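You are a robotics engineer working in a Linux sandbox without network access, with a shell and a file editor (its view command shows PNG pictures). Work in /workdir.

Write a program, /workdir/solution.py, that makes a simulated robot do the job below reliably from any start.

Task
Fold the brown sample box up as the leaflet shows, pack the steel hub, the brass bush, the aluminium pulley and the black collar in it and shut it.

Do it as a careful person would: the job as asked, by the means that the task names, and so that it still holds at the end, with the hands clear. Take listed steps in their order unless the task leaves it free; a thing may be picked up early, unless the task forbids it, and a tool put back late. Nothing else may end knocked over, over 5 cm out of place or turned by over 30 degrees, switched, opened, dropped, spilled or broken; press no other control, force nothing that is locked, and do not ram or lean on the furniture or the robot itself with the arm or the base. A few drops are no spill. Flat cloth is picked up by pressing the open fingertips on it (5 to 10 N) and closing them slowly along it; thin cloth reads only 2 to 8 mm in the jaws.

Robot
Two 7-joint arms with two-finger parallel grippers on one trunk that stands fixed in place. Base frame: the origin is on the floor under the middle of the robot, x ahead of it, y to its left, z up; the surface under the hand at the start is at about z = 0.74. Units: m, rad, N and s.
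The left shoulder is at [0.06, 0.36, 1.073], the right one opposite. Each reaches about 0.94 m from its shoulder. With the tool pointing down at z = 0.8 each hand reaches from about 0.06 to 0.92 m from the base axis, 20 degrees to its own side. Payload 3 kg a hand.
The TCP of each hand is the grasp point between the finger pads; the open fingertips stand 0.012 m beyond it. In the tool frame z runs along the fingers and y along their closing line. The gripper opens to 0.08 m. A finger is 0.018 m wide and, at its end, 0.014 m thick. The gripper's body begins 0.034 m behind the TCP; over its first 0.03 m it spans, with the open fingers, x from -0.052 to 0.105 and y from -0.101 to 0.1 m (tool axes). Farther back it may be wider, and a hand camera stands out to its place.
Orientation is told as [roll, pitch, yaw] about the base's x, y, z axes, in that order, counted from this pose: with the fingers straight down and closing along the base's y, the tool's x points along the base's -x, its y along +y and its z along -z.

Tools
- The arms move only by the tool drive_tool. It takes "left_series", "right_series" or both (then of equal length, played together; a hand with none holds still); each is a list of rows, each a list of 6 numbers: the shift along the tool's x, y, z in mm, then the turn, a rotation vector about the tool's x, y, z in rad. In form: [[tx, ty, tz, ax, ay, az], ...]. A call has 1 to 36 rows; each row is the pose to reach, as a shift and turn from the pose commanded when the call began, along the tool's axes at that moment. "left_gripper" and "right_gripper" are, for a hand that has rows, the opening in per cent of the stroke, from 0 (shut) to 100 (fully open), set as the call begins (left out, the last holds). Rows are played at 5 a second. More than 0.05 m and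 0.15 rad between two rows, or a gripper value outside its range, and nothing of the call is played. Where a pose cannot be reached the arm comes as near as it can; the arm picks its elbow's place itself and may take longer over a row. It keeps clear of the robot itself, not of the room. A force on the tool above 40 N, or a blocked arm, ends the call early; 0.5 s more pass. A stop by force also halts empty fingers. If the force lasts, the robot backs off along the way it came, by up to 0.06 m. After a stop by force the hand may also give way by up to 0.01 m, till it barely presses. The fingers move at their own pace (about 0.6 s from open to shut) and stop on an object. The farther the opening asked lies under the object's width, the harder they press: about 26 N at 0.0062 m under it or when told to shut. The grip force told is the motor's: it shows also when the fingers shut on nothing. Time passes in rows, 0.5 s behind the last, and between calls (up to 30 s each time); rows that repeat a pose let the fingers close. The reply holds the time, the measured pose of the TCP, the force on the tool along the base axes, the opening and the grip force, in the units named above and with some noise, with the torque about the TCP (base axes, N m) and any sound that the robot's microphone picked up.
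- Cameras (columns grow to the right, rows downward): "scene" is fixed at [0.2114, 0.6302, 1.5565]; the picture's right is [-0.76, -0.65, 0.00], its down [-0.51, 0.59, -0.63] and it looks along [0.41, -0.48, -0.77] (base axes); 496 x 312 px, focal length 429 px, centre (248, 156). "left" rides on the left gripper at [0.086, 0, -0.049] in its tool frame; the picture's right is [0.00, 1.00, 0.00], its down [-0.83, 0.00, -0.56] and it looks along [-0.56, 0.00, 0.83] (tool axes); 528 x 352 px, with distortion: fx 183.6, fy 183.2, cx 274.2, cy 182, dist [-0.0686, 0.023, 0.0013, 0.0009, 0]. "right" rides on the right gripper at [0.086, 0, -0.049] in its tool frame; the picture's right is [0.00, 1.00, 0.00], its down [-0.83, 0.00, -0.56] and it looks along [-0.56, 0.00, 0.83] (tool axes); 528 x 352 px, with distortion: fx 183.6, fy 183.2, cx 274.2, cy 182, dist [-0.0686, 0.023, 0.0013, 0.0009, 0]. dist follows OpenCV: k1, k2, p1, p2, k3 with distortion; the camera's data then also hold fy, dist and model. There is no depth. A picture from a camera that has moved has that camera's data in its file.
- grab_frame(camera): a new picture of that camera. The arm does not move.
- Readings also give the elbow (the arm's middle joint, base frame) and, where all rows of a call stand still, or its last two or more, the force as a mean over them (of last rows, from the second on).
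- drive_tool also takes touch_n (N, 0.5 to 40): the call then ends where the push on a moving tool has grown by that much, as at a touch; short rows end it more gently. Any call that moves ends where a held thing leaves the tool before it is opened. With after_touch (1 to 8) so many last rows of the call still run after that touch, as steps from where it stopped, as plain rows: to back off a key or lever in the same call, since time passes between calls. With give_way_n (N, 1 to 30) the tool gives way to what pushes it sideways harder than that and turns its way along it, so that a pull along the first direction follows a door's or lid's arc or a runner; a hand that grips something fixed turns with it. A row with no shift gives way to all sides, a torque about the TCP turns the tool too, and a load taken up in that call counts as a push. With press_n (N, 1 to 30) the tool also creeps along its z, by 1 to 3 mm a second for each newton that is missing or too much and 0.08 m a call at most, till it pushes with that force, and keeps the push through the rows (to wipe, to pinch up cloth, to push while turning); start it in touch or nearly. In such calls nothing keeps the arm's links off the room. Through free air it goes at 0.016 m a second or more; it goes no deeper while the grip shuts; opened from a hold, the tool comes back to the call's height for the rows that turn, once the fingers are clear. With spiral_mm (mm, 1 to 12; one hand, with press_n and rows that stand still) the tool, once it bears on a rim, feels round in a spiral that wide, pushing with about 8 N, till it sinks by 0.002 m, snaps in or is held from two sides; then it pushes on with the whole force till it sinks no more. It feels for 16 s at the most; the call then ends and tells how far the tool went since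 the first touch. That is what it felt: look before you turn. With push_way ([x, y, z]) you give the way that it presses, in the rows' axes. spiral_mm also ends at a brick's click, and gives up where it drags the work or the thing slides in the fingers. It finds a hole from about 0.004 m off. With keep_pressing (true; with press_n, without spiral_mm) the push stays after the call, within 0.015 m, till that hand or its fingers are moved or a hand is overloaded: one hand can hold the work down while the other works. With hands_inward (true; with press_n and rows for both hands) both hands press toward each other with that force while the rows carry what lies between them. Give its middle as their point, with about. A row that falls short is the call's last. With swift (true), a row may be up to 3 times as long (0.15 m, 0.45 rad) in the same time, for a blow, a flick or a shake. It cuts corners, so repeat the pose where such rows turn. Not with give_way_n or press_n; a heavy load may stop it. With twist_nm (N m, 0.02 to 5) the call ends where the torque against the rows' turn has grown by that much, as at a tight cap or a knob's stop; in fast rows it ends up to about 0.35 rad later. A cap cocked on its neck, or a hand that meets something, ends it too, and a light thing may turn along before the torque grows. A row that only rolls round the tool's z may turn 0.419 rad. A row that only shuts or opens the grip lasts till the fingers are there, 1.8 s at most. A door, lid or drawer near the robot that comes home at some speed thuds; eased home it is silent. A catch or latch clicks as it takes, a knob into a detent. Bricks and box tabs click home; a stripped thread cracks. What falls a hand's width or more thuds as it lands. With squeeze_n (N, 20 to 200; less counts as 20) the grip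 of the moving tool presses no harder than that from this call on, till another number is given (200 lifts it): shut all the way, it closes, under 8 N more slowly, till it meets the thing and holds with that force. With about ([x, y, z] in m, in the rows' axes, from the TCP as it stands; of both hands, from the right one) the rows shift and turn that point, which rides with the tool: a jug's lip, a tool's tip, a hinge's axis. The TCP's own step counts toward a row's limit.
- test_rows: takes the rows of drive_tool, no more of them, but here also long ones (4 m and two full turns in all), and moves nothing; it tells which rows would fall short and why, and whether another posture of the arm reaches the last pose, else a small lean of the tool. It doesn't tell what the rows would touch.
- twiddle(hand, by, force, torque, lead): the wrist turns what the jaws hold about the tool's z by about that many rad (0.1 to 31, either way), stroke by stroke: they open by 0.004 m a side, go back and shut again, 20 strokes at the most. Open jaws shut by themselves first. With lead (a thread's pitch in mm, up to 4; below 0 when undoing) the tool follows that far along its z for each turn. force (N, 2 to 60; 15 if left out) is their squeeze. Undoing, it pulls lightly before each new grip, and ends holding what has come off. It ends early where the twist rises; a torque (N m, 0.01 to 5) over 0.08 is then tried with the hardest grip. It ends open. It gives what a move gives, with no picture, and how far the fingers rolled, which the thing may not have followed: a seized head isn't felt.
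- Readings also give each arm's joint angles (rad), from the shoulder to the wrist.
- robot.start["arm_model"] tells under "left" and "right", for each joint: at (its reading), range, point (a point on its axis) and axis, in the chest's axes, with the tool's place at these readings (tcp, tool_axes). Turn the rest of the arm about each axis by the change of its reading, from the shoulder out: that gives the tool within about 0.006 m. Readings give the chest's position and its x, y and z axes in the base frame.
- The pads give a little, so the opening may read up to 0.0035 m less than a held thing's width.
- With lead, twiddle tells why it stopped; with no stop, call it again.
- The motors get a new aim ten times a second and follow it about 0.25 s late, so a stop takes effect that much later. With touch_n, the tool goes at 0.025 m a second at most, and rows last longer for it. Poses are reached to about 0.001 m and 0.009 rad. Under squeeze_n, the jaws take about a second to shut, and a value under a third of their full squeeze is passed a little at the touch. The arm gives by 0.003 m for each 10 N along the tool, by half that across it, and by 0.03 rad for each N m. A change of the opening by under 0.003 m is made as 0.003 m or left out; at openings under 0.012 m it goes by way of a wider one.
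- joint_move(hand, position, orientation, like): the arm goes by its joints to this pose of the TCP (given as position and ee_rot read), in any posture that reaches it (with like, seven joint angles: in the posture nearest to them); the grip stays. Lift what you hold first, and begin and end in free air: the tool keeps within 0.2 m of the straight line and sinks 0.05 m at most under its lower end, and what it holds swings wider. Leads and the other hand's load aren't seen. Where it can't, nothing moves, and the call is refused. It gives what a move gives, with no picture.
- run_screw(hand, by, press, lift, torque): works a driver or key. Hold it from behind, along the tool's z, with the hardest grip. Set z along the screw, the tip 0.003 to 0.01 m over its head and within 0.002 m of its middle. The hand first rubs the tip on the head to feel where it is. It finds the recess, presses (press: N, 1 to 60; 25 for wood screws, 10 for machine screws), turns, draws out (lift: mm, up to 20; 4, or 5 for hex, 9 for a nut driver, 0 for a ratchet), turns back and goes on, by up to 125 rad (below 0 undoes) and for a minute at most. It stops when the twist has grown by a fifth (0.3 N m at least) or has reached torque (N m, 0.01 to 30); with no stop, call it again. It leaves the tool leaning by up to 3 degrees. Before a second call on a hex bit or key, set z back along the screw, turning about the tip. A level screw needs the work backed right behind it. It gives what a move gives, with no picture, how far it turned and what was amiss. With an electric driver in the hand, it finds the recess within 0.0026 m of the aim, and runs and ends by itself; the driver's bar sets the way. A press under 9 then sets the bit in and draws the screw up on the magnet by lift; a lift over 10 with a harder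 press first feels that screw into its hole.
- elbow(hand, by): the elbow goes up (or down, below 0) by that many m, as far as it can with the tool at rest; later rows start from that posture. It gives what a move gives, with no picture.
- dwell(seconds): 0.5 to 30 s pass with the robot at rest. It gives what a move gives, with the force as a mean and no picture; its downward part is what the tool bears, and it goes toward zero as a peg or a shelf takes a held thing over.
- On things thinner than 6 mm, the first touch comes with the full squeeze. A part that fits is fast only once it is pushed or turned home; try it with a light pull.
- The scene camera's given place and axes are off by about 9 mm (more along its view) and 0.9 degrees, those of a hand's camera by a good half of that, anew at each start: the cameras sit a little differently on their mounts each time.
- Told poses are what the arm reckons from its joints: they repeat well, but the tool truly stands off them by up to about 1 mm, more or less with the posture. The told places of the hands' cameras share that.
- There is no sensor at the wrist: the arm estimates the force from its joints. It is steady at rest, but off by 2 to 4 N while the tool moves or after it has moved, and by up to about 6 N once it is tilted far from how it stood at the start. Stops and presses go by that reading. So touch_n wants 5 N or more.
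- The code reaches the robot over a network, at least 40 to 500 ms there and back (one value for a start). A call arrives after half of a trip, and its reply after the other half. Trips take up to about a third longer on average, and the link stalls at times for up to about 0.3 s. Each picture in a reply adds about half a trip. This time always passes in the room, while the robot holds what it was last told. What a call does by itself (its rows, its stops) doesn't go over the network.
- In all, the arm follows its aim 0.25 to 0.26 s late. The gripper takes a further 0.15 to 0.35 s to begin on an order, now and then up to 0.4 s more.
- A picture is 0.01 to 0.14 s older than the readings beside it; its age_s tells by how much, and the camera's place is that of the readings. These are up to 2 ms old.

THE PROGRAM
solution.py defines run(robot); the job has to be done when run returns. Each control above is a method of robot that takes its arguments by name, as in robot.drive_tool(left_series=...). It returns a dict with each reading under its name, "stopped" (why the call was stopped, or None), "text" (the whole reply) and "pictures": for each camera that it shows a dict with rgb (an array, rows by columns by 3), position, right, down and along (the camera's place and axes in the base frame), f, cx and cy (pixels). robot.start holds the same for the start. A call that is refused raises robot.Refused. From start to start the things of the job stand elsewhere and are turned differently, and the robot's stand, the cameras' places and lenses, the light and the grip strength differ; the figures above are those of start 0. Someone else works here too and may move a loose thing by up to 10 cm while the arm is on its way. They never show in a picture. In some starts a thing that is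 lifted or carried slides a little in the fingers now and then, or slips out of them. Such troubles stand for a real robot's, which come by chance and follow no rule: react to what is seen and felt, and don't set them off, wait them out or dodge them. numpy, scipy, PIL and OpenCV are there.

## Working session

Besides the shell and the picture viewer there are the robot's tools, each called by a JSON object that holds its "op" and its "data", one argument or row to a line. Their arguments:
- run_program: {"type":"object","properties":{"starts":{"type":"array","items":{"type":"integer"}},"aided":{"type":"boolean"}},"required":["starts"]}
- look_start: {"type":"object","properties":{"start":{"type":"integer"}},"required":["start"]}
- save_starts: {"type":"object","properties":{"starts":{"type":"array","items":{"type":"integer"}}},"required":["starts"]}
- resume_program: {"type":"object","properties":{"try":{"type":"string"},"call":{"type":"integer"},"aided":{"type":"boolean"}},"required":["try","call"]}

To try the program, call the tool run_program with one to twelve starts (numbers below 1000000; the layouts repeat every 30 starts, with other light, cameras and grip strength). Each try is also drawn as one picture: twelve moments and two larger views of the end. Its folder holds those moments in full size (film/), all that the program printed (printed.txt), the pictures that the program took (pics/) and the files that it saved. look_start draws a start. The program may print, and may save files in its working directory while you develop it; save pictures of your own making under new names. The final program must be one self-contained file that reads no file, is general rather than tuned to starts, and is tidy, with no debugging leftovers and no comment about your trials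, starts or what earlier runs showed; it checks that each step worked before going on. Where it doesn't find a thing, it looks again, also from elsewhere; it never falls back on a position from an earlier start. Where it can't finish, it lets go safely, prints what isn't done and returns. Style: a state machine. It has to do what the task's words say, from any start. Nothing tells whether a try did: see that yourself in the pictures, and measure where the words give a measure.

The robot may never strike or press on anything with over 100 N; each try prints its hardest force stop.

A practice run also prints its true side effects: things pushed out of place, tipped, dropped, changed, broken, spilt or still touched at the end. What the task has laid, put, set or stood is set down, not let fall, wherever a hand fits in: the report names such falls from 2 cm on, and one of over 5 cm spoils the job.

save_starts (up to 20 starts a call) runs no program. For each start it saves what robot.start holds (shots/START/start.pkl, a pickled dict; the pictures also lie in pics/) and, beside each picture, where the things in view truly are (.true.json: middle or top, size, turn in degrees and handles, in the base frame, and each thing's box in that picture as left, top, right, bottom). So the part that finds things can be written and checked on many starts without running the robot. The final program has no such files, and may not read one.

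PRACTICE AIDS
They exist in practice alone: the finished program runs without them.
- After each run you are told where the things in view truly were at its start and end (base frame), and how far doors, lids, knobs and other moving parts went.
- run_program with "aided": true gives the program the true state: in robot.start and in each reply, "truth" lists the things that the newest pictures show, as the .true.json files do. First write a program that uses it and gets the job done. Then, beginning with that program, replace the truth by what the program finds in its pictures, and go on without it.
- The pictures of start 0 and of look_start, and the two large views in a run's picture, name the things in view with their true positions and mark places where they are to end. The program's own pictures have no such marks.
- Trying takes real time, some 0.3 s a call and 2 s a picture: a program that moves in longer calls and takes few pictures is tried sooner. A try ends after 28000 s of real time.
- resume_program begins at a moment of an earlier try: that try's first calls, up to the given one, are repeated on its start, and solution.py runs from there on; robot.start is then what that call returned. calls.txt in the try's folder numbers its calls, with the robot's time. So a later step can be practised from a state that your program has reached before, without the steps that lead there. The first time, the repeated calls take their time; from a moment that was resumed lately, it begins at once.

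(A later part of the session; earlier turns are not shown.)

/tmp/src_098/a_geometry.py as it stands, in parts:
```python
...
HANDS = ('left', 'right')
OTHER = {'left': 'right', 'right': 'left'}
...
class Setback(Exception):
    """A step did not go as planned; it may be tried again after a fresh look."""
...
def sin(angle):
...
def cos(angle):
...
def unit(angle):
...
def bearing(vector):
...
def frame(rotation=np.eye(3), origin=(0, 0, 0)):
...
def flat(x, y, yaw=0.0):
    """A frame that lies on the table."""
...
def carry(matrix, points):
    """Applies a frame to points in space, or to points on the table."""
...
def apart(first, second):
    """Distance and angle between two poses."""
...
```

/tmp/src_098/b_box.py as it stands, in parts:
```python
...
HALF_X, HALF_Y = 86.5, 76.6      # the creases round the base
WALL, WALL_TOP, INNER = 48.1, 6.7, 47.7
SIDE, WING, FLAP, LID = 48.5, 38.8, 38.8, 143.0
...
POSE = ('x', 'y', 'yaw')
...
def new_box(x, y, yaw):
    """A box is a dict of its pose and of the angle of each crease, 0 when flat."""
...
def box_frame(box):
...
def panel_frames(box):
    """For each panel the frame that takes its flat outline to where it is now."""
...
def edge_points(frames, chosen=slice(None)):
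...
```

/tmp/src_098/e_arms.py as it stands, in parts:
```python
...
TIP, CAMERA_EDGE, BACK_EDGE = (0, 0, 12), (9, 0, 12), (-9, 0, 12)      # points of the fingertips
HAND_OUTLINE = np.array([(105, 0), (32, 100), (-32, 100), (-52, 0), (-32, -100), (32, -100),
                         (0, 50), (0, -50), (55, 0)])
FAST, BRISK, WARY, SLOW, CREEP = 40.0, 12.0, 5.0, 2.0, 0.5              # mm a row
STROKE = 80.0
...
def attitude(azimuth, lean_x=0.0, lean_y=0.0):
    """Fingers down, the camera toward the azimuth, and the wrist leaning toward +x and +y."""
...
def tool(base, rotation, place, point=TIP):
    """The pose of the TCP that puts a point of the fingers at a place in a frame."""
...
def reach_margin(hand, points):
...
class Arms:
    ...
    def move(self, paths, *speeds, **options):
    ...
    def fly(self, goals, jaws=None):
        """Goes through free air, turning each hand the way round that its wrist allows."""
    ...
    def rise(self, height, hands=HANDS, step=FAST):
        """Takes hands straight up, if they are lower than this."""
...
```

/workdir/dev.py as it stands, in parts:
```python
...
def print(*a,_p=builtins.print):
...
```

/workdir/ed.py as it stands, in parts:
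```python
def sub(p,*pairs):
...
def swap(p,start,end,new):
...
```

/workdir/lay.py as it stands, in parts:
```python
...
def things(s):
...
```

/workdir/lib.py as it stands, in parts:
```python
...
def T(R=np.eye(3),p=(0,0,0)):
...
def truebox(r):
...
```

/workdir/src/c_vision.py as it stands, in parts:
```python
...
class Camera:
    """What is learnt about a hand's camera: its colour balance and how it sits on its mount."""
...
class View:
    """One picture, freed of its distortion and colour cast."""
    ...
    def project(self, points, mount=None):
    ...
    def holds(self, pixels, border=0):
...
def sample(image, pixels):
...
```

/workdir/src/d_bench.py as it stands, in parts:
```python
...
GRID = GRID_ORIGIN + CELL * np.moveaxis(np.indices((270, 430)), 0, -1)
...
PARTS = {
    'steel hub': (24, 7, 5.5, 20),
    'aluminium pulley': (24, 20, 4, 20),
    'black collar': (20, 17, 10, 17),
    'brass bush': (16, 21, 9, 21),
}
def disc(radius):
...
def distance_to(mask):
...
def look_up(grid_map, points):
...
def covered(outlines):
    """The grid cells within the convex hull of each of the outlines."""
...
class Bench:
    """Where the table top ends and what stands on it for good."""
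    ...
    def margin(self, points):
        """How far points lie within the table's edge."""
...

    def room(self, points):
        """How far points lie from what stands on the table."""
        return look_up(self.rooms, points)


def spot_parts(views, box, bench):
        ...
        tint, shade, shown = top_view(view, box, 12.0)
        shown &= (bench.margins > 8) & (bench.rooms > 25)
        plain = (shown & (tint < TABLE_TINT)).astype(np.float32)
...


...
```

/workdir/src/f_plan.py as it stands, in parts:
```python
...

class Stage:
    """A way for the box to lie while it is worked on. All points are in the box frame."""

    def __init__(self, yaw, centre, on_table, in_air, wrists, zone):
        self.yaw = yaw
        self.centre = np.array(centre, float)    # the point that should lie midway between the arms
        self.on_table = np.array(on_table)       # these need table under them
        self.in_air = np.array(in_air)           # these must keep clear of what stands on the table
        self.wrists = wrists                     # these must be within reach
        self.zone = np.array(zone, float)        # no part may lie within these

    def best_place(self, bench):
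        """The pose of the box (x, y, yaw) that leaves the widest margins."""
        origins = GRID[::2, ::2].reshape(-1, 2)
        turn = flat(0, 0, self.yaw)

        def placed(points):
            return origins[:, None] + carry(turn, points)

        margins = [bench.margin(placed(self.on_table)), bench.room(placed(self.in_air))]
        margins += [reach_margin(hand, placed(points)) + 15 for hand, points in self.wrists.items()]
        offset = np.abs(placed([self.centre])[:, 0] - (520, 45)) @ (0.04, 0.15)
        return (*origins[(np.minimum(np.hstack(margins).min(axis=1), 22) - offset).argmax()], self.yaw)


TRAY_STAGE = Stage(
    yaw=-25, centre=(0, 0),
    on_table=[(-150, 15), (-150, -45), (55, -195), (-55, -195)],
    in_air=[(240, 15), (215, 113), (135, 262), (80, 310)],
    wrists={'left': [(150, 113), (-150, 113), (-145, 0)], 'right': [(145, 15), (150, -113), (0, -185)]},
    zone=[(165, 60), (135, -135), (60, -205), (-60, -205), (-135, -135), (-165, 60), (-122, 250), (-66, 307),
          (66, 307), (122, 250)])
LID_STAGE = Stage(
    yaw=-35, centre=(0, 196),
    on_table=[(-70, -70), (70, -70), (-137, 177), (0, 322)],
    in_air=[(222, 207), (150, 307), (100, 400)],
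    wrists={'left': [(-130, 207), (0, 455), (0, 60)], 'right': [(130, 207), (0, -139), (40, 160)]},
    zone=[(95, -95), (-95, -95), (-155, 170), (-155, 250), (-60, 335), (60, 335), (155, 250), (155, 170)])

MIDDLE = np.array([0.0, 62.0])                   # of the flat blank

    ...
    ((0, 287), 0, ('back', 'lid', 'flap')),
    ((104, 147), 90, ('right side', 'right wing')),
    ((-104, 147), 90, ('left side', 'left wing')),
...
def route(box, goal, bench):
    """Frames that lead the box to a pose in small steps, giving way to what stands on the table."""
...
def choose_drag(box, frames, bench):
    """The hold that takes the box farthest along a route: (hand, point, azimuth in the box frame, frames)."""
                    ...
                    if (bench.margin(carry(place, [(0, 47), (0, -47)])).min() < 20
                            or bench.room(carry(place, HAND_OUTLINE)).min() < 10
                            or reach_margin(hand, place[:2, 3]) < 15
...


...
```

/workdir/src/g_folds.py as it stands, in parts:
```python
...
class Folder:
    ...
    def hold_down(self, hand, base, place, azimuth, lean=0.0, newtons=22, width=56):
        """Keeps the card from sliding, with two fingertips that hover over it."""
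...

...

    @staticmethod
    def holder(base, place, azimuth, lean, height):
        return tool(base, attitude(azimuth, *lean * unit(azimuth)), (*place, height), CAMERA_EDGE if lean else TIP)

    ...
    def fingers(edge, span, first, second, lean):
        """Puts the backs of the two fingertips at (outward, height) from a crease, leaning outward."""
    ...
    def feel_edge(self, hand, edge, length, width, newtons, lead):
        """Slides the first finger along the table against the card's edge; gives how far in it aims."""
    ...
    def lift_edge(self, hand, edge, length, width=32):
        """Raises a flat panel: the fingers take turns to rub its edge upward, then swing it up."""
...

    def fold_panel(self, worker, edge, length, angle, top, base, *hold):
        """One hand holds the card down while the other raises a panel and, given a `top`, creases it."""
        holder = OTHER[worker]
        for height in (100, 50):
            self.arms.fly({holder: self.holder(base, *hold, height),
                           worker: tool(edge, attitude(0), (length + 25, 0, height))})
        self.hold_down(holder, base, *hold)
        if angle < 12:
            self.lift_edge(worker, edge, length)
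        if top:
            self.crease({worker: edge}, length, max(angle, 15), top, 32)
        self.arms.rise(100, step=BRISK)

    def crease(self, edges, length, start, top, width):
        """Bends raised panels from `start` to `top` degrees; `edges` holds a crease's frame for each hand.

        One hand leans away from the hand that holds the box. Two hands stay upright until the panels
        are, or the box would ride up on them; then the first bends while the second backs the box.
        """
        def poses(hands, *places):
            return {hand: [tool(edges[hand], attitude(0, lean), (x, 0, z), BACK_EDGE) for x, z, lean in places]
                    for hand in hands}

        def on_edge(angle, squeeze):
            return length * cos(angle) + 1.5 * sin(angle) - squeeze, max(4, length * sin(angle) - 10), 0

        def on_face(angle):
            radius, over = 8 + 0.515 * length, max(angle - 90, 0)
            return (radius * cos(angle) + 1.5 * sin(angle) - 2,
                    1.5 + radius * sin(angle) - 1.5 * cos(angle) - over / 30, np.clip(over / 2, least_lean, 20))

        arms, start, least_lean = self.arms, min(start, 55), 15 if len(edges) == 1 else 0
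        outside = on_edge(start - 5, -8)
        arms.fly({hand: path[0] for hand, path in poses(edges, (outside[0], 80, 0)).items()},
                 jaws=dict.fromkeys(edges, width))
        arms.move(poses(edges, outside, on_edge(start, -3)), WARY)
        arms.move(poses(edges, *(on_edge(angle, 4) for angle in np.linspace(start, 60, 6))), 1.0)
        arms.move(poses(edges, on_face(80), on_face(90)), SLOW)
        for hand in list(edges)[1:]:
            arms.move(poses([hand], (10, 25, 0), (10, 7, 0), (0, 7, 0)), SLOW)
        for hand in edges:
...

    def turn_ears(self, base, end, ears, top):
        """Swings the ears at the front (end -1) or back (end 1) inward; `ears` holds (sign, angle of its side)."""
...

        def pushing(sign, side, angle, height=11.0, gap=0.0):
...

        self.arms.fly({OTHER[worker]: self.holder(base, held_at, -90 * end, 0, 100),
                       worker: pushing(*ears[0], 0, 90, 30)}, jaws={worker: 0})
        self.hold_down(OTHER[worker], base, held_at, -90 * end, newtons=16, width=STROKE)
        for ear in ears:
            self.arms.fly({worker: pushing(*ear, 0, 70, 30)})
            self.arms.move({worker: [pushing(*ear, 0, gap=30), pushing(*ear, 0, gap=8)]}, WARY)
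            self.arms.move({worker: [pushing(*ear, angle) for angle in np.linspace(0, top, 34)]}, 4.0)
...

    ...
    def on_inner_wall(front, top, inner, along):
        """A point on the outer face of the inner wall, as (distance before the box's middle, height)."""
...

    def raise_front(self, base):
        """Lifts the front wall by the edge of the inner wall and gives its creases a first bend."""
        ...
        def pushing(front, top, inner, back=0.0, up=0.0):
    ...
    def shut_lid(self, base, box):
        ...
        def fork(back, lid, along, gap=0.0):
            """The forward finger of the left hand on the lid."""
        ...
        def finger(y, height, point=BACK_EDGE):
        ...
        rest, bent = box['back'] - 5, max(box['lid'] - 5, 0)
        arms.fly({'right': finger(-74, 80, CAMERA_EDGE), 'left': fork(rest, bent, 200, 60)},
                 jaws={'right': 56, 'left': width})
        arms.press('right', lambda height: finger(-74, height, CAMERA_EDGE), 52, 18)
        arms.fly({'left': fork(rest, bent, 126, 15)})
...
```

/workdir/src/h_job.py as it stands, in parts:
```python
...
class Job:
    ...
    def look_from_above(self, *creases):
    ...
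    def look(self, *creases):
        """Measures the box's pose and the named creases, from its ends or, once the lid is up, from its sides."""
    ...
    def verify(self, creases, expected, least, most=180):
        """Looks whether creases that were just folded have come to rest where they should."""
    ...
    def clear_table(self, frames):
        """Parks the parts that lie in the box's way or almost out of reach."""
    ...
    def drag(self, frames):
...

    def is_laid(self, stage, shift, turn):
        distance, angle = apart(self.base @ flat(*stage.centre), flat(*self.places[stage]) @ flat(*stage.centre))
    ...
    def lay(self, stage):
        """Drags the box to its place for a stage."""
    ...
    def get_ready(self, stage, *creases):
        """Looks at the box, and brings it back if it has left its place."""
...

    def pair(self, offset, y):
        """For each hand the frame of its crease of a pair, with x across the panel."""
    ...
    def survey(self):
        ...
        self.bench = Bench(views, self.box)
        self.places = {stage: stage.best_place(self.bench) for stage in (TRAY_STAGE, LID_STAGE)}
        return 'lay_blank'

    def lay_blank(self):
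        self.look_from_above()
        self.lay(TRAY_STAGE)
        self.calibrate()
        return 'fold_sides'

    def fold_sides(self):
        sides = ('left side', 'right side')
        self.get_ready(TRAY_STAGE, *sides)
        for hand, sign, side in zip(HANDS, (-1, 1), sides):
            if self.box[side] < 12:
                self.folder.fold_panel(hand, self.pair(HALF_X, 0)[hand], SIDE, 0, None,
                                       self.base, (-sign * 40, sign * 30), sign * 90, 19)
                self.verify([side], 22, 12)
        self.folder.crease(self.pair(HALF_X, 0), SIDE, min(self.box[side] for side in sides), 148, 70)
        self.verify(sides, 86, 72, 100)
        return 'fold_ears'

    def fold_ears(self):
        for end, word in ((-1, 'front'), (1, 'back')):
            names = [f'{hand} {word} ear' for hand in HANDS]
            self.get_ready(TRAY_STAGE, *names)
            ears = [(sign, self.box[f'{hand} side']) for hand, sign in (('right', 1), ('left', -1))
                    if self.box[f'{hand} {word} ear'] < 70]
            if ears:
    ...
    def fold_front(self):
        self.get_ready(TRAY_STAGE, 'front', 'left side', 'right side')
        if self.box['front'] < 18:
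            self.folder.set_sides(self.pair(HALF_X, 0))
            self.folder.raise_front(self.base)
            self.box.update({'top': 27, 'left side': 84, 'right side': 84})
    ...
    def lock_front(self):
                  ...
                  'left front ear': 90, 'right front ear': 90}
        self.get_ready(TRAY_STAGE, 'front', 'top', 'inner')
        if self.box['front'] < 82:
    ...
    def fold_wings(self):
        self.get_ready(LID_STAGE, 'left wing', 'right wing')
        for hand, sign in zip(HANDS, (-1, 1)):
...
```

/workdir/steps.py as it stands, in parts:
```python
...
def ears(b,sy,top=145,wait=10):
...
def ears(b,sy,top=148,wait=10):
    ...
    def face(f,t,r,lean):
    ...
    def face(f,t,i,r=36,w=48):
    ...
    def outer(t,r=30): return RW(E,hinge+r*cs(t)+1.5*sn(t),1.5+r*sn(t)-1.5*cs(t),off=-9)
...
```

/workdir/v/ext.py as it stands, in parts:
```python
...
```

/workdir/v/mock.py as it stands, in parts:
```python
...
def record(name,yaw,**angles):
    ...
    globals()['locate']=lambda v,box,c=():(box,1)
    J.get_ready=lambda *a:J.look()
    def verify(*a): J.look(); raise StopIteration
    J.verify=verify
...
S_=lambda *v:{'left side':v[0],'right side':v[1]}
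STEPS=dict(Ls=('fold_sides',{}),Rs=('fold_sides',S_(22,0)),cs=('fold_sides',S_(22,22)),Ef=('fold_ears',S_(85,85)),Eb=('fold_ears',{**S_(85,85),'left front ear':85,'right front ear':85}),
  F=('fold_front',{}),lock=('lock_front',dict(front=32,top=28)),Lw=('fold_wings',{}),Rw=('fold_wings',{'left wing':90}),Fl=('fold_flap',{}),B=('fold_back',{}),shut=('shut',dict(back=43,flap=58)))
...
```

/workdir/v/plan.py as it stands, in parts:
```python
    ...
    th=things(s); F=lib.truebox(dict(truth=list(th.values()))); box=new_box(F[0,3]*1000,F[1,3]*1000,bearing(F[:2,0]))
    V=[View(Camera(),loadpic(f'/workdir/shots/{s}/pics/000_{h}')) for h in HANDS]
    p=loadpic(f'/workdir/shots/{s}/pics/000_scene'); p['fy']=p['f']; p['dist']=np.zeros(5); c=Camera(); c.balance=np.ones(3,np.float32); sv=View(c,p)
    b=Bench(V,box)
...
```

```bash
cd /workdir && for s in 2 5 6 10 20 21; do echo "-- $s"; grep "crease:101[468]\|== fold_ears\|== fold_front\|raise_front:108[24]\|== lock_front\|== fold_wings" runs/099_start$s/trace.txt | grep -v "fold_panel" | sed 's/^[0-9]* t[0-9]* [a-z_]*:[0-9]*\///' | cut -c1-150 | head -12; done; sed -n 1,75p src/b_box.py
```

```text
-- 2
crease:1014 L(-108.0,-1.2,34.8)F(-5,-0,2)w70 R(86.1,-0.9,34.7)F(5,0,1)w70 | Ls76 Rs108 
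crease:1016 R(96.5,-0.4,6.9)F(3,-1,-0)w70 | Ls90 Rs92 
crease:1018 L(-69.9,-1.2,20.3)F(-10,2,14)w70 | Ls141 Lf-7 Lb-7 
crease:1018 R(69.1,-0.1,21.5)F(7,-2,13)w70 | Ls146 Rs140 Lf-21 Rf-6 Lb-22 Rb-6 
# [164] == fold_ears Ls87 Rs86 Lf-10 Rf-8 Lb-11 Rb-8
# [210] == fold_front Ls82 Rs81 Lf85 Rf83 Lb86 Rb85
raise_front:1082 R(0.4,-154.9,69.0)F(1,-5,0)w80 | F24 Top28 In14 
raise_front:1084 R(-0.9,-129.9,72.5)F(1,-3,1)w80 | F22 Top54 In10 B4 
raise_front:1084 R(-0.2,-108.0,72.8)F(1,-4,0)w80 | F55 Top34 In0 B6 Lid1 
# [239] == lock_front Ls84 Rs83 Lf85 Rf83 Lb86 Rb85 F29 Top29
# [280] == fold_wings Ls89 Rs89 Lf90 Rf90 Lb86 Rb85 F90 Top79 In100
-- 5
crease:1014 L(-104.0,-0.7,34.3)F(-4,0,2)w70 R(88.5,0.3,35.4)F(4,1,-0)w70 | Ls81 Rs104 
crease:1016 R(97.0,0.5,6.5)F(6,1,-0)w70 | Ls92 Rs93 
crease:1018 L(-68.0,-0.3,21.7)F(-11,1,15)w69 | Ls141 Lf-8 Lb-8 
crease:1018 R(70.5,1.4,21.7)F(9,-0,11)w70 | Ls146 Rs140 Lf-22 Rf-6 Lb-23 Rb-6 
# [255] == fold_ears Ls87 Rs86 Lf-11 Rf-7 Lb-11 Rb-8
# [295] == fold_ears Ls84 Rs86 Lf84 Rf83 Lb-11 Rb59
# [312] == fold_ears Ls84 Rs86 Lf84 Rf83 Lb-11 Rb59
-- 6
crease:1014 L(-96.7,0.8,35.3)F(-4,2,2)w70 R(95.9,1.3,35.0)F(6,-0,-0)w70 | Ls90 Rs92 
crease:1016 R(109.3,1.0,27.5)F(4,1,2)w70 | Ls86 Rs75  STOP stopped in row 20 (right hand): the force on the tool passed its limit at 40 N (the reading
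crease:1014 L(-95.7,0.2,34.2)F(-4,-1,-0)w70 R(95.8,2.2,35.1)F(6,1,0)w70 | Ls92 Rs92 
crease:1016 R(116.5,1.8,8.3)F(5,-1,2)w70 | Ls123 Rs68 
crease:1018 L(-59.1,-0.5,24.7)F(-9,-0,19)w70 | Ls146 Rs85 Lf-17 Lb-17 
crease:1018 R(74.1,2.9,20.7)F(6,-1,9)w70 | Ls151 Rs136 Lf-38 Rf-1 Lb-38 Rb-1 
# [283] == fold_ears Ls91 Rs82 Lf-22 Lb-22
# [330] == fold_front Ls84 Rs72 Lf86 Rf84 Lb84 Rb82
raise_front:1082 R(4.0,-155.6,70.2)F(2,-6,3)w80 | F30 Top18 In14 
raise_front:1084 R(3.9,-128.5,74.1)F(2,-4,1)w80 | F32 Top46 In12 
raise_front:1084 R(4.3,-105.4,73.6)F(2,-3,2)w80 | Lf87 F59 Top27 In1 B6 Lid1 
# [359] == lock_front Ls90 Rs79 Lf86 Rf84 Lb84 Rb82 F31 Top23
-- 10
crease:1014 L(-111.3,0.4,35.2)F(-4,0,3)w70 R(80.3,-0.1,36.7)F(2,1,2)w70 | Ls72 Rs116 
crease:1016 R(96.9,-0.6,8.0)F(3,2,0)w70 | Ls90 Rs93 
crease:1018 L(-68.0,-0.2,21.5)F(-9,1,12)w69 | Ls141 Lf-7 Lb-7 
crease:1018 R(68.7,-0.1,22.3)F(7,-1,11)w70 | Ls145 Rs140 Lf-21 Rf-6 Lb-21 Rb-6 
# [234] == fold_ears Ls87 Rs86 Lf-10 Rf-6 Lb-10 Rb-6
# [268] == fold_ears Ls82 Rs80 Lf85 Rf83 Lb-10 Rb-6
# [282] == fold_ears Ls82 Rs80 Lf85 Rf83 Lb-10 Rb-6
-- 20
crease:1014 L(-104.7,-0.1,35.3)F(-4,-1,2)w70 R(87.7,1.3,34.7)F(2,-2,1)w70 | Ls79 Rs106 
crease:1016 R(96.5,-0.4,6.5)F(2,-1,2)w70 | Ls90 Rs92 
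crease:1018 L(-68.9,-0.3,21.7)F(-10,2,15)w70 | Ls141 Lf-7 Lb-7 
crease:1018 R(69.5,1.0,22.2)F(8,-1,14)w70 | Ls145 Rs140 Lf-20 Rf-6 Lb-21 Rb-6 
# [212] == fold_ears Ls87 Rs86 Lf-9 Rf-9 Lb-10 Rb-9
# [246] == fold_ears Ls82 Rs79 Lf83 Rf83 Lb-10 Rb-9
# [260] == fold_ears Ls82 Rs79 Lf83 Rf83 Lb-10 Rb-9
-- 21
crease:1014 L(-103.0,0.7,35.1)F(-2,2,2)w70 R(88.5,1.3,34.6)F(5,2,3)w70 | Ls82 Rs102 
crease:1016 R(95.6,0.9,6.0)F(7,0,2)w70 | Ls90 Rs92 
crease:1018 L(-69.2,0.9,20.5)F(-10,1,15)w70 | Ls141 Lf-7 Lb-7 
crease:1018 R(68.9,2.0,21.2)F(9,-3,17)w70 | Ls145 Rs141 Lf-19 Rf-7 Lb-20 Rb-7 
# [192] == fold_ears Ls87 Rs87 Lf-9 Rf-10 Lb-9 Rb-10
# [238] == fold_front Ls80 Rs82 Lf85 Rf83 Lb85 Rb84
raise_front:1082 R(-0.9,-154.3,68.2)F(1,-4,3)w80 | F23 Top30 In14 
raise_front:1084 R(-1.5,-129.1,72.5)F(2,-1,2)w80 | F22 Top54 In9 B5 Lid2 
raise_front:1084 R(-0.8,-106.0,73.1)F(2,-3,2)w80 | F57 Top34 In1 B6 
# [267] == lock_front Ls83 Rs84 Lf84 Rf83 Lb84 Rb84 F30 Top28
# [307] == fold_wings Ls89 Rs89 Lf90 Rf90 Lb84 Rb84 F90 Top81 In98
# [357] == fold_wings Ls89 Rs89 Lf90 Rf90 Lb84 Rb84 F90 Top81 In98
# ---------------------------------------------------------------- the box

CARD = 3.0                       # thickness; the creases lie half way through it
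HALF_X, HALF_Y = 86.5, 76.6      # the creases round the base
WALL, WALL_TOP, INNER = 48.1, 6.7, 47.7
SIDE, WING, FLAP, LID = 48.5, 38.8, 38.8, 143.0
EAR_Y, WING_X = 73.2, 82.2
LID_Y = HALF_Y + WALL
FLAP_Y = LID_Y + LID
INNER_Y = LID_Y + WALL_TOP


def mirrored(half):
    """A whole outline from its right half."""
    return half + [(-x, y) for x, y in reversed(half)]


def panel_table():
    """name: (parent, a point of the crease, bearing from it across the panel, outline when flat)"""
    panels = {
        'base': (None, (0, 0), 0, mirrored([(HALF_X, -HALF_Y), (HALF_X, HALF_Y)])),
        'front': ('base', (0, -HALF_Y), -90, mirrored([(86.5, -LID_Y), (86.5, -HALF_Y)])),
        'top': ('front', (0, -LID_Y), -90, mirrored([(83.7, -INNER_Y), (84, -LID_Y)])),
        'inner': ('top', (0, -INNER_Y), -90, mirrored([(81.3, -177.7), (83.7, -INNER_Y)])),
        'back': ('base', (0, HALF_Y), 90, mirrored([(86.5, HALF_Y), (86.5, LID_Y)])),
        'lid': ('back', (0, LID_Y), 90, mirrored([(WING_X, LID_Y), (WING_X, FLAP_Y)])),
        'flap': ('lid', (0, FLAP_Y), 90, mirrored([(77.5, FLAP_Y), (65.5, 306.8)])),
    }
    paired = {
        'side': ('base', (HALF_X, 0), 0, [(HALF_X, -EAR_Y), (134.7, -EAR_Y), (134.7, EAR_Y), (HALF_X, EAR_Y)]),
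        'front ear': ('side', (0, -EAR_Y), -90, [(90, -133), (122.5, -133), (132.7, -113.5), (132.7, -EAR_Y), (90, -EAR_Y)]),
        'back ear': ('side', (0, EAR_Y), 90, [(90, EAR_Y), (132.7, EAR_Y), (132.7, 109), (122.5, 129.2), (90, 129.2)]),
        'wing': ('lid', (WING_X, 0), 0, [(WING_X, 130.5), (93, 134), (104, 144), (114, 158), (121.7, 173),
                                         (121.7, 244.5), (WING_X, 261)]),
    }
    for hand, sign in zip(HANDS, (-1, 1)):
        for name, (parent, (x, y), across, outline) in paired.items():
            panels[f'{hand} {name}'] = (f'{hand} {parent}' if parent in paired else parent, (sign * x, y),
                                        across if sign > 0 else 180 - across,
                                        [(sign * u, v) for u, v in outline[::sign]])
    return panels


PANELS = panel_table()
POSE = ('x', 'y', 'yaw')
CREASES = tuple(PANELS)[1:]


def new_box(x, y, yaw):
    """A box is a dict of its pose and of the angle of each crease, 0 when flat."""
    return dict(zip(POSE, (x, y, yaw)), **dict.fromkeys(CREASES, 0.0))


def box_frame(box):
    return flat(box['x'], box['y'], box['yaw'])


def panel_frames(box):
    """For each panel the frame that takes its flat outline to where it is now."""
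    frames = {'base': box_frame(box)}
    for name in CREASES:
        parent, crease, across, _ = PANELS[name]
        frames[name] = frames[parent] @ pivot(np.array([*crease, CARD / 2]),
                                              (sin(across), -cos(across), 0), box[name])
    return np.array(list(frames.values()))


def edge_samples(spacing=7.0):
    """Points along the upper and lower rims of all panels: (panel number, point, direction)."""
    samples = []
    for number, (*_, outline) in enumerate(PANELS.values()):
        for start, end in zip(np.array(outline), np.roll(outline, -1, axis=0)):
            length = np.linalg.norm(end - start)
            count = max(1, int(length / spacing))
            samples += [(number, (*(start + (k + 0.5) / count * (end - start)), z), (*(end - start) / length, 0))
```

```bash
cd /workdir && cp -r src /tmp/src_099 && cat > /tmp/e1.py <<'E'
from ed import *
swap('src/g_folds.py','    def fold_panel(self','    def turn_ears(self','''    def fold_panel(self, worker, edge, length, angle, top, base, *hold):
        """One hand holds the card down while the other raises a panel and, given a `top`, creases it."""
        holder = OTHER[worker]
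        for height in (100, 65):
            self.arms.fly({holder: self.holder(base, *hold, height),
                           worker: tool(edge, attitude(0), (length + 20, 0, height))})
        self.hold_down(holder, base, *hold)
        if angle < 12:
            self.lift_edge(worker, edge, length)
        if top:
            self.crease(worker, edge, length, np.clip(angle, 15, 55), top)
        self.arms.rise(100, step=BRISK)

    def crease(self, hand, edge, length, start, top):
        """Bends a raised panel from `start` to `top` degrees, first by its edge and then by its face."""
        def path(*places):
            return {hand: [tool(edge, attitude(0, lean), (x, 0, z), BACK_EDGE) for x, z, lean in places]}

        def on_edge(angle, squeeze):
            return length * cos(angle) + 1.5 * sin(angle) - squeeze, max(4, length * sin(angle) - 10), 0

        def on_face(angle):
            radius, over = 8 + 0.515 * length, max(angle - 90, 0)
            return (radius * cos(angle) + 1.5 * sin(angle) - 2,
                    1.5 + radius * sin(angle) - 1.5 * cos(angle) - over / 30, np.clip(over / 2, 15, 20))

        arms, outside = self.arms, on_edge(start - 5, -8)
        arms.move(path((outside[0], 60, 0)), BRISK, jaws={hand: 32})
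        arms.move(path(outside, on_edge(start, -3)), WARY)
        arms.move(path(*(on_edge(angle, 4) for angle in np.linspace(start, 60, 6))), 1.0)
        arms.move(path(on_face(80), *map(on_face, np.linspace(90, top, 7))), SLOW)
        arms.wait(self.SETTING_TIME)
        arms.move(path(*map(on_face, np.linspace(top, 80, 6)), (length - 10, 32, 0), (length - 5, 90, 0)), WARY)

    def set_sides(self, edges):
        """Nudges the sides to a slight outward lean, at which the ears prop the fold of the front wall."""
        def poses(*places):
            return {hand: [tool(edge, attitude(0, 8), (x, 0, z), BACK_EDGE) for x, z in places]
                    for hand, edge in edges.items()}

        self.arms.fly({hand: path[0] for hand, path in poses((24, 80)).items()}, jaws=dict.fromkeys(edges, 70))
        self.arms.move(poses((24, 38), (16, 38)), WARY)
        self.arms.move(poses((5.2, 38)), 1.5, rest=2)
        self.arms.move(poses((24, 38), (24, 90)), WARY)

''')
sub('src/g_folds.py',
 ("worker: pushing(*ears[0], 0, 90, 30)}","worker: pushing(*ears[0], 0, 90, 20)}"),
 ("pushing(*ear, 0, 70, 30)})","pushing(*ear, 0, 70, 20)})"),
 ("pushing(*ear, 0, gap=30)","pushing(*ear, 0, gap=20)"))
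swap('src/g_folds.py','    def raise_front(self','    @staticmethod\n    def over_front','''    def raise_front(self, base, box):
        """Lifts the front wall by the edge of the inner wall and gives its creases a first bend."""
        arms, edge, length = self.arms, base @ flat(0, 0, -90), 179.5

        def at(*places):
            return [tool(edge, attitude(0), (x, 0, z), BACK_EDGE) for x, z in places]

        def both(first, second):
            return self.fingers(edge, 100, first, second, -2)

        def on_edge(angle):
            x, z = self.on_inner_wall(angle, 0.46 * angle, 0.46 * angle, INNER) + (squeeze, 0)
            z, lead = low + max(0, z - 4), 4 * max(0, 1 - angle / 25)
            return (x + lead, z + lead), (x, z)

        arms.fly({'left': self.holder(base, (0, 160), 90, 0, 100), 'right': at((195, 100))[0]}, jaws={'right': STROKE})
        self.hold_down('left', base, (0, 160), 90, newtons=18, width=STROKE)
        if box['front'] + box['top'] < 20:
            x = self.feel_edge('right', edge, length, STROKE, 8, 4)
            squeeze, low = x - length, self.level['right'] - 0.7
            arms.move({'right': [both((x + first, low + 4), (x + second, low))
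                                 for first, second in ((0, 4), (0, 0), (4, 0))]}, CREEP)
            arms.move({'right': [both(*on_edge(angle)) for angle in np.linspace(1.5, 32, 16)]}, 3.0)
            # The fingers take turns to step down, so that the edge cannot slip from under them.
            x, z = on_edge(32)[1]
            steps = [(x, z), (x + 5, z), (x + 5, z - 8), (x, z - 8)]
            arms.move({'right': [both(step, steps[0]) for step in steps] + [both(steps[-1], step) for step in steps]},
                      SLOW, 1.5)
        else:
            x, z = self.on_inner_wall(box['front'], box['top'], 0, INNER)
            arms.move({'right': at((x + 15, max(z - 12, 4)), (x - 4, max(z - 12, 4)), (143, 60))}, 3.0)
        for place in ((118, 65), (95, 73)):
            arms.move({'right': at(place)}, 3.0)
            arms.wait(self.SETTING_TIME / 2)
        arms.move({'right': at((150, 73), (160, 100))}, 10.0)
        arms.rise(100, step=BRISK)

''')
sub('src/g_folds.py',
 ("""        arms.fly({'right': finger(-74, 80, CAMERA_EDGE), 'left': fork(rest, bent, 200, 60)},
                 jaws={'right': 56, 'left': width})
""","""        arms.fly({'left': tool(base, attitude(180), (0, 290, 200))}, jaws={'left': width})
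        arms.fly({'right': finger(-74, 80, CAMERA_EDGE), 'left': fork(rest, bent, 200, 60)}, jaws={'right': 56})
"""))
swap('src/h_job.py','    def fold_sides(self','    def fold_ears(self','''    def fold_sides(self):
        for hand, sign, stage in zip(HANDS, (-1, 1), (EDGE_STAGE, TRAY_STAGE)):
            side = f'{hand} side'
            if self.box[side] < 72:
                self.get_ready(stage, 'left side', 'right side')
            if self.box[side] < 12:
                self.folder.fold_panel(hand, self.pair(HALF_X, 0)[hand], SIDE, 0, None,
                                       self.base, (-sign * 48, sign * 25), 45 + sign * 90, 12)
                self.verify([side], 22, 12)
        for hand, sign in zip(HANDS, (-1, 1)):
            side = f'{hand} side'
            if self.box[side] < 76:
                self.folder.fold_panel(hand, self.pair(HALF_X, 0)[hand], SIDE, self.box[side], 148,
                                       self.base, (0, sign * 150), sign * 90, 0)
                self.verify([side], 86, 76, 100)
        return 'fold_ears'

''')
sub('src/h_job.py',("""        self.get_ready(TRAY_STAGE, 'front', 'left side', 'right side')""","""        self.get_ready(EDGE_STAGE, 'front', 'top', 'left side', 'right side')"""),
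 ("self.folder.raise_front(self.base)","self.folder.raise_front(self.base, self.box)"),
 ("self.get_ready(TRAY_STAGE, 'front', 'top', 'inner')","self.get_ready(EDGE_STAGE, 'front', 'top', 'inner')"),
 ("self.get_ready(LID_STAGE, 'left wing'","self.get_ready(WING_STAGE, 'left wing'"),
 ("        self.lay(TRAY_STAGE)\n","        self.lay(EDGE_STAGE)\n"))
E
python3 /tmp/e1.py && cat ed.py && grep -n "width=56\|newtons=22" src/*
```

```text
def sub(p,*pairs):
    s=open(p).read()
    for a,b in pairs:
        assert s.count(a)==1,(p,s.count(a),a)
        s=s.replace(a,b)
    open(p,'w').write(s)
def swap(p,start,end,new):
    s=open(p).read(); assert s.count(start)==1,(start,s.count(start)); i=s.index(start); j=s.index(end,i+1) if end else len(s)
    open(p,'w').write(s[:i]+new+s[j:])
src/g_folds.py:15:    def hold_down(self, hand, base, place, azimuth, lean=0.0, newtons=22, width=56):
```

```bash
cd /workdir && cat > /tmp/e2.py <<'E'
from ed import *
swap('src/h_job.py','    def fold_sides(self','    def fold_ears(self','''    def fold_sides(self):
        self.look('left side', 'right side')
        for hand, sign, stage in zip(HANDS, (-1, 1), (EDGE_STAGE, TRAY_STAGE)):
            side = f'{hand} side'
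            if self.box[side] < 12:
                self.lay(stage)
                self.folder.fold_panel(hand, self.pair(HALF_X, 0)[hand], SIDE, 0, None,
                                       self.base, (-sign * 48, sign * 25), 45 + sign * 90, 12)
                self.verify([side], 22, 12)
        for hand, sign in zip(HANDS, (-1, 1)):
            side = f'{hand} side'
            if self.box[side] < 76:
                self.lay(TRAY_STAGE)
                self.folder.fold_panel(hand, self.pair(HALF_X, 0)[hand], SIDE, self.box[side], 148,
                                       self.base, (0, sign * 150), sign * 90, 0)
                self.verify([side], 86, 76, 100)
        return 'fold_ears'

''')
swap('src/h_job.py','    def is_laid(self','    def pair(self','''    def is_laid(self, stage):
        """Whether the box lies near its place for a stage, with hardly less room than was planned."""
        poses = np.array([[self.box[key] for key in POSE], self.places[stage]])
        distance, angle = apart(*(flat(*pose) @ flat(*stage.centre) for pose in poses))
        slack, planned = stage.slack(self.bench, poses)
        return distance < 20 and angle < 6 and slack > min(12, planned - 8)

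    def lay(self, stage):
        """Drags the box to its place for a stage, unless it lies there."""
        for drags in range(10):
            if self.is_laid(stage):
                if drags:
                    self.look()
                return
            self.clear_table(route(self.box, self.places[stage], self.bench))
            self.drag(route(self.box, self.places[stage], self.bench))
            self.look_from_above()
        raise Setback('the box would not slide to its place')

    def get_ready(self, stage, *creases):
        self.look(*creases)
        self.lay(stage)

''')
sub('src/h_job.py',("        self.places = {stage: stage.best_place(self.bench) for stage in (TRAY_STAGE, LID_STAGE)}\n",
 "        self.places = {**plan(self.bench, EDGE_STAGE, TRAY_STAGE), **plan(self.bench, WING_STAGE, LID_STAGE)}\n"))
swap('src/f_plan.py','class Stage:','MIDDLE = ','''class Stage:
    """A way for the box to lie while it is worked on. All points are in the box frame."""

    def __init__(self, yaw, centre, zone, on_table, in_air, wrists):
        self.yaw = yaw                           # at which the arms are least in each other's way
        self.centre = np.array(centre, float)    # the point that should lie midway between the arms
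        self.zone = np.array(zone, float)        # no part may lie within these
        self.on_table = np.array(on_table)       # these need table under them
        self.in_air = np.array(in_air)           # these, with their heights, must keep clear of the leaflet
        self.wrists = wrists                     # these must be within reach

    def slack(self, bench, poses):
        """The least of all margins for each of these poses (x, y, yaw) of the box."""
        def placed(points):
            return poses[:, None, :2] + np.array(points) @ np.stack([unit(yaws).T, unit(yaws + 90).T], axis=1)

        yaws = poses[:, 2]
        centres = placed([self.centre])[:, 0].T
        margins = [bench.margin(placed(self.on_table)), bench.room(placed(self.in_air[:, :2]), self.in_air[:, 2])]
        margins += [reach_margin(hand, placed(points)) + 15 for hand, points in self.wrists.items()]
        margins += [38 - 0.1 * np.abs(centres[1] - 45) - 1.5 * np.abs(yaws - self.yaw - bearing(centres) + 5)]
        return np.column_stack(margins).min(axis=1)


TRAY_ZONE = [(165, 60), (135, -135), (60, -205), (-60, -205), (-135, -135), (-165, 60), (-122, 250), (-66, 307),
             (66, 307), (122, 250)]
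LID_ZONE = [(95, -95), (-95, -95), (-155, 170), (-155, 250), (-60, 335), (60, 335), (155, 250), (155, 170)]
CARD_RIM = [(135, 0, 20), (135, 110, 20), (122, 180, 20), (122, 248, 20), (66, 307, 20)]

EDGE_STAGE = Stage(                              # the fingers get under the left side and the inner wall
    yaw=-22, centre=(0, 0), zone=TRAY_ZONE,
    on_table=[(-145, 33), (-145, -33), (55, -188), (-55, -188)],
    in_air=CARD_RIM + [(230, 0, 70), (165, 100, 85)],
    wrists={'left': [(-155, 0), (0, 160)], 'right': [(140, 0), (0, -195)]})
TRAY_STAGE = Stage(                              # the right side, the creasing of both sides, the ears
    yaw=-22, centre=(0, 0), zone=TRAY_ZONE,
    on_table=[(-42, -150), (-47, -115), (-80, 5)],
    in_air=CARD_RIM + [(255, 0, 45), (240, 60, 35), (238, 115, 35), (205, 185, 40), (150, 215, 45), (238, -115, 35)],
    wrists={'left': [(170, 113), (-170, 113), (-160, 0)], 'right': [(160, 0), (170, -113), (0, -150)]})
WING_STAGE = Stage(
    yaw=-38, centre=(0, 196), zone=LID_ZONE,
    on_table=[(0, -10), (-135, 174), (-135, 240)],
    in_air=CARD_RIM + [(245, 207, 45), (205, 260, 45), (170, 307, 46)],
    wrists={'left': [(-150, 207), (0, 260)], 'right': [(150, 207), (0, -120)]})
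LID_STAGE = Stage(                               # the flap, the back wall, packing and shutting
    yaw=-28, centre=(0, 196), zone=LID_ZONE,
    on_table=[(-70, -65), (70, -65), (-33, 315)],
    in_air=CARD_RIM + [(100, 350, 46), (100, 385, 45), (50, 430, 45), (0, 460, 45)],
    wrists={'left': [(-120, 40), (0, 470), (0, 60)], 'right': [(120, 40), (0, -139), (0, 160)]})


def plan(bench, *stages):
    """The best pose of the box for each of the stages; one for all, if that leaves margins enough."""
    poses = np.mgrid[300:700:8, -340:200:8, -66:1:3].reshape(3, -1).T.astype(float)
    slacks = np.array([stage.slack(bench, poses) for stage in stages])
    if slacks.min(axis=0).max() > 18:
        slacks[:] = slacks.min(axis=0)
    return {stage: poses[slack.argmax()] for stage, slack in zip(stages, slacks)}


''')
sub('src/d_bench.py',('''    def room(self, points):
        """How far points lie from what stands on the table."""
        return look_up(self.rooms, points)
''','''    def room(self, points, height=0.0):
        """How far points at a height lie from the leaflet, which leans away from the robot."""
        return look_up(self.rooms, points - np.multiply.outer(height, (0.45, 0)))
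'''),("shown &= (bench.margins > 8) & (bench.rooms > 25)","shown &= (bench.margins > 8) & (bench.rooms > 25) & (np.linalg.norm(GRID - (60, -360), axis=-1) < 930)"))
sub('src/f_plan.py',("bench.room(carry(place, HAND_OUTLINE)).min() < 10","bench.room(carry(place, HAND_OUTLINE), 46).min() < 15"))
sub('v/mock.py',("    J.get_ready=lambda *a:J.look()\n","    J.lay=lambda *a:None\n"),("cs=('fold_sides',S_(22,22)),","cl=('fold_sides',S_(22,22)),cr=('fold_sides',S_(86,22)),"))
E
python3 /tmp/e2.py && cat > v/plan2.py <<'E'
from mock import *
from lay import things,loadpic
import lib,pickle,os
if not os.path.exists('/workdir/v/all_benches.pkl'):
    best=pickle.load(open('/workdir/v/benches.pkl','rb')); out={}
    for s in range(30):
        th=things(s); F=lib.truebox(dict(truth=list(th.values()))); box=new_box(F[0,3]*1000,F[1,3]*1000,bearing(F[:2,0]))
        V=[View(Camera(),loadpic(f'/workdir/shots/{s}/pics/000_{h}')) for h in HANDS]
        p=loadpic(f'/workdir/shots/{s}/pics/000_scene'); p['fy']=p['f']; p['dist']=np.zeros(5); c=Camera(); c.balance=np.ones(3,np.float32); sv=View(c,p)
        b=Bench(V,box)
        uv=sv.project(np.dstack([GRID,0*GRID[...,0]])); t=cv2.GaussianBlur(sample(sv.tint,uv),(0,0),1.5); ok=sv.holds(uv); ref=np.median(t[ok&(b.margins>20)&(t<0.1)])
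        blue=ok&(t<ref+0.05); cnt=blue[:,(GRID[0,:,1]>-250)&(GRID[0,:,1]<500)].sum(1); x0=GRID[np.flatnonzero(cnt>40)[0],0,0]
        y0=GRID[b.margins>0][:,1].min()
        top=(GRID[...,0]>=x0)&(GRID[...,0]<x0+700)&(GRID[...,1]>=y0); b.margins=distance_to(~top)-distance_to(top)
        ns=blue|(Bench(V,box).rooms>0)&(b.margins>0); card=distance_to(covered([edge_points(panel_frames(box))[:, :2]])) < 12
        st=cv2.morphologyEx((~ns&~card&(GRID[...,0]>x0+330)&(GRID[...,1]>y0+120)).astype(np.uint8),cv2.MORPH_OPEN,disc(14))>0; b.rooms=distance_to(st)-distance_to(~st)
        out[s]=(best.get(s,vars(b)),box,[np.array(th[n]['centre'][:2])*1000 for n in PARTS])
    pickle.dump(out,open('/workdir/v/all_benches.pkl','wb'))
ALL=pickle.load(open('/workdir/v/all_benches.pkl','rb'))
G={EDGE_STAGE:'Ls F lock',TRAY_STAGE:'Rs cl cr Ef Eb',WING_STAGE:'Lw Rw',LID_STAGE:'Fl B shut'}
for s,(bv,box,parts) in ALL.items():
    if sys.argv[1:] and str(s) not in sys.argv[1:]: continue
    b=Bench.__new__(Bench); vars(b).update(bv); P={**plan(b,EDGE_STAGE,TRAY_STAGE),**plan(b,WING_STAGE,LID_STAGE)}; o=f'{s}'; prev=None; bx=dict(box); fr=[]
    for i,(st,pose) in enumerate(P.items()):
        o+=' | '+('=' if prev is not None and (prev==pose).all() else ','.join(f'{v:.0f}' for v in pose))+f" s{st.slack(b,pose[None])[0]:.0f}"
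        n=0
        try:
            while apart(box_frame(bx),flat(*pose))[0]>1 and n<8:
                h,pt,az,f=choose_drag(bx,route(bx,pose,b),b); bx.update(x=f[-1][0,3],y=f[-1][1,3],yaw=bearing(f[-1][:,0])); n+=1
            if n>1: o+=f' d{n}'
        except Setback: o+=' DRAGFAIL'; bx.update(zip(POSE,pose))
        bx.update([{'left side':22},{'left side':86,'right side':86,'front':90},{'left wing':90,'right wing':90},{}][i]); prev=pose
        for k in G[st].split():
            m=margins(k,pose); p=m['pts']; lg=leaf_gap(leaflet(s),p).min() if leaflet(s) is not None else b.room(p[p[:,2]<265,:2],p[p[:,2]<265,2]).min()
            t=''.join(f"{n}{v:.0f}" for n,v,lim in (('f',m['far'],15),('a',m['arm'],5),('l',lg,15)) if v<lim)
            if t: o+=f' {k}:{t}'
    print(o)
E
python3 v/ext.py | cut -c1-150; time python3 v/plan2.py
```

```text
Ls    | 121 a15 f161 | 117 a29 f175 | 141 a43 f166 | 169 a58 f127 | 202 a66 f92   r tip[ 42. -19.   4.] [-45.   8.  -8.] pt4
Rs    | 232 a7 f54 | 222 a20 f73 | 206 a34 f95 | 184 a48 f120 | 202 a60 f92   r tip[144.   1.   2.] [5. 5. 4.] pt1
cl    | 64 a25 f252 | 106 a42 f208 | 141 a58 f166 | 169 a69 f127 | 202 a54 f92   l tip[ -0. 260. 170.] [90. -0. -0.] pt3
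cr    | 227 a54 f72 | 215 a65 f93 | 196 a62 f115 | 175 a51 f127 | 202 a40 f92   r tip[150.   0.   4.] [ 0. -0. -0.] pt1
Ef    | 183 a45 f133 | 154 a30 f167 | 168 a16 f166 | 182 a2 f127 | 204 a-15 f92   r tip[ 118. -113.   11.] [ 0. 14. -0.] pt1
Eb    | 242 a18 f79 | 250 a5 f59 | 250 a-9 f43 | 242 a-22 f31 | 242 a-35 f23   l tip[118. 113.  11.] [ 0. 14.  0.] pt1
F     | 193 a30 f78 | 183 a49 f98 | 168 a63 f120 | 182 a62 f127 | 204 a43 f92   r tip[119.  -0.  37.] [ 0.  8. -0.] pt1
lock  | 72 a72 f209 | 65 a61 f215 | 56 a48 f221 | 44 a35 f213 | 44 a20 f203   l tip[ -0. 160.   2.] [90. -0. -0.] pt3
Lw    | 147 a-11 f102 | 143 a3 f114 | 134 a16 f128 | 121 a30 f142 | 119 a43 f158   r tip[ 43. 207.   4.] [ 0. 14. -0.] pt1
Rw    | 221 a-12 f55 | 214 a1 f72 | 200 a14 f92 | 182 a28 f114 | 171 a42 f137   r tip[130. 208.   2.] [5. 5. 4.] pt1
Fl    | 121 a10 f204 | 139 a-3 f208 | 155 a-17 f186 | 166 a-31 f165 | 185 a-44 f145   l tip[ -1. 315.   2.] [96.  3.  5.] pt3
B     | 124 a91 f233 | 146 a107 f194 | 164 a119 f152 | 176 a124 f111 | 183 a124 f74   l tip[ -0. 319.  24.] [-90.  -0.  40.] pt6
shut  | 73 a-10 f191 | 112 a12 f196 | 147 a31 f149 | 178 a49 f104 | 202 a68 f63   l tip[ -0. 343.  77.] [180.  -0.  40.] pt5
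0 | 580,68,-24 s24 | = s24 Eb:a1 | 532,-164,-36 s22 Rw:a5 | = s24 Fl:a-18
1 | 548,52,-21 s36 | = s36 | 492,-116,-33 s30 | = s31 Fl:a-18
2 | 436,28,-24 s35 | = s35 | 412,-116,-33 s31 | = s29 Fl:a-13
3 | 492,52,-21 s37 | = s37 | 444,-116,-33 s30 | = s30 Fl:a-15
4 | 460,44,-21 s37 | = s37 | 436,-116,-33 s30 Rw:l12 | = s30 Fl:a-15
5 | 548,52,-21 s36 | 476,84,-15 s31 | 412,-116,-39 s37 Rw:l12 | 492,-92,-24 s33 Fl:a-9
6 | 588,52,-15 s27 d4 F:l9 | 516,60,-15 s28 | 460,-116,-39 s36 | 532,-100,-24 s32 Fl:a-9
7 | 492,52,-21 s37 | = s37 | 444,-116,-33 s30 | = s30 Fl:a-15
8 | 500,28,-21 s32 | = s32 | 444,-132,-33 s27 | = s28 Fl:a-13
9 | 484,36,-15 s24 | 404,4,-12 s12 | 436,-180,-48 s28 | 436,-76,-21 s32 Fl:a-5
10 | 628,-4,-27 s32 d4 | 572,36,-18 s28 | 500,-116,-39 s36 | 588,-108,-27 s35 Fl:a-14
11 | 572,60,-21 s36 | 484,100,-15 s32 | 484,-140,-30 s21 Rw:a4l2 | = s24 Fl:a-10
12 | 532,52,-21 s37 | = s37 | 476,-116,-33 s30 | = s31 Fl:a-17
13 | 500,28,-24 s36 | = s36 | 444,-116,-33 s30 | = s30 Fl:a-15
14 | 596,36,-24 s36 | 532,84,-18 s34 | 468,-108,-39 s38 | 548,-108,-27 s36 Fl:a-13
15 | 548,100,-18 s30 | 500,12,-24 s32 Eb:l1 | 484,-92,-24 s18 Lw:a4 Rw:a2l-21 | = s24 Fl:a-9
16 | 580,36,-18 s24 | = s25 | 532,-164,-36 s22 Rw:a5 | = s26 Fl:a-18
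17 | 580,76,-24 s28 | = s27 Eb:a0 | 532,-164,-36 s22 Rw:a5 | = s28 Fl:a-18
18 | 500,52,-21 s37 | = s37 | 444,-116,-33 s30 | = s30 Fl:a-15
19 | 532,28,-24 s36 | = s36 | 484,-116,-33 s30 | = s31 Fl:a-17
20 | 580,28,-18 s24 | = s22 Eb:l2 | 524,-140,-30 s21 Lw:a3 Rw:a1 | = s24 Fl:a-12
21 | 436,-4,-27 s32 | = s32 | 388,-84,-27 s26 | = s26 Fl:a-9
22 | 524,28,-24 s36 | = s36 | 476,-116,-33 s30 | = s31 Fl:a-17
23 | 492,52,-21 s37 d3 | = s37 | 444,-116,-33 s30 | = s30 Fl:a-15
24 | 508,52,-21 s37 d3 | = s37 | 452,-116,-33 s30 | = s30 Fl:a-16
25 | 548,84,-18 s34 | 492,-28,-27 s26 | 444,-108,-39 s37 | 492,-92,-24 s33 Fl:a-9
26 | 460,44,-21 s37 d2 | = s37 | 444,-116,-33 s30 | = s30 Fl:a-15
27 | 468,28,-24 s36 | = s36 | 436,-116,-33 s30 | = s30 Fl:a-15
28 | 524,52,-21 s37 | = s37 Rs:l-7 cr:l6 Eb:l-29 | 460,-116,-33 s30 Rw:l-13 | = s30 Fl:a-16 B:l11
29 | 652,-28,-30 s30 | 580,36,-15 s24 Rs:a4 | 516,-140,-42 s33 | 596,-140,-27 s32 Fl:a-11 shut:a2
real	0m21.042s
user	0m19.611s
sys	0m1.634s
```

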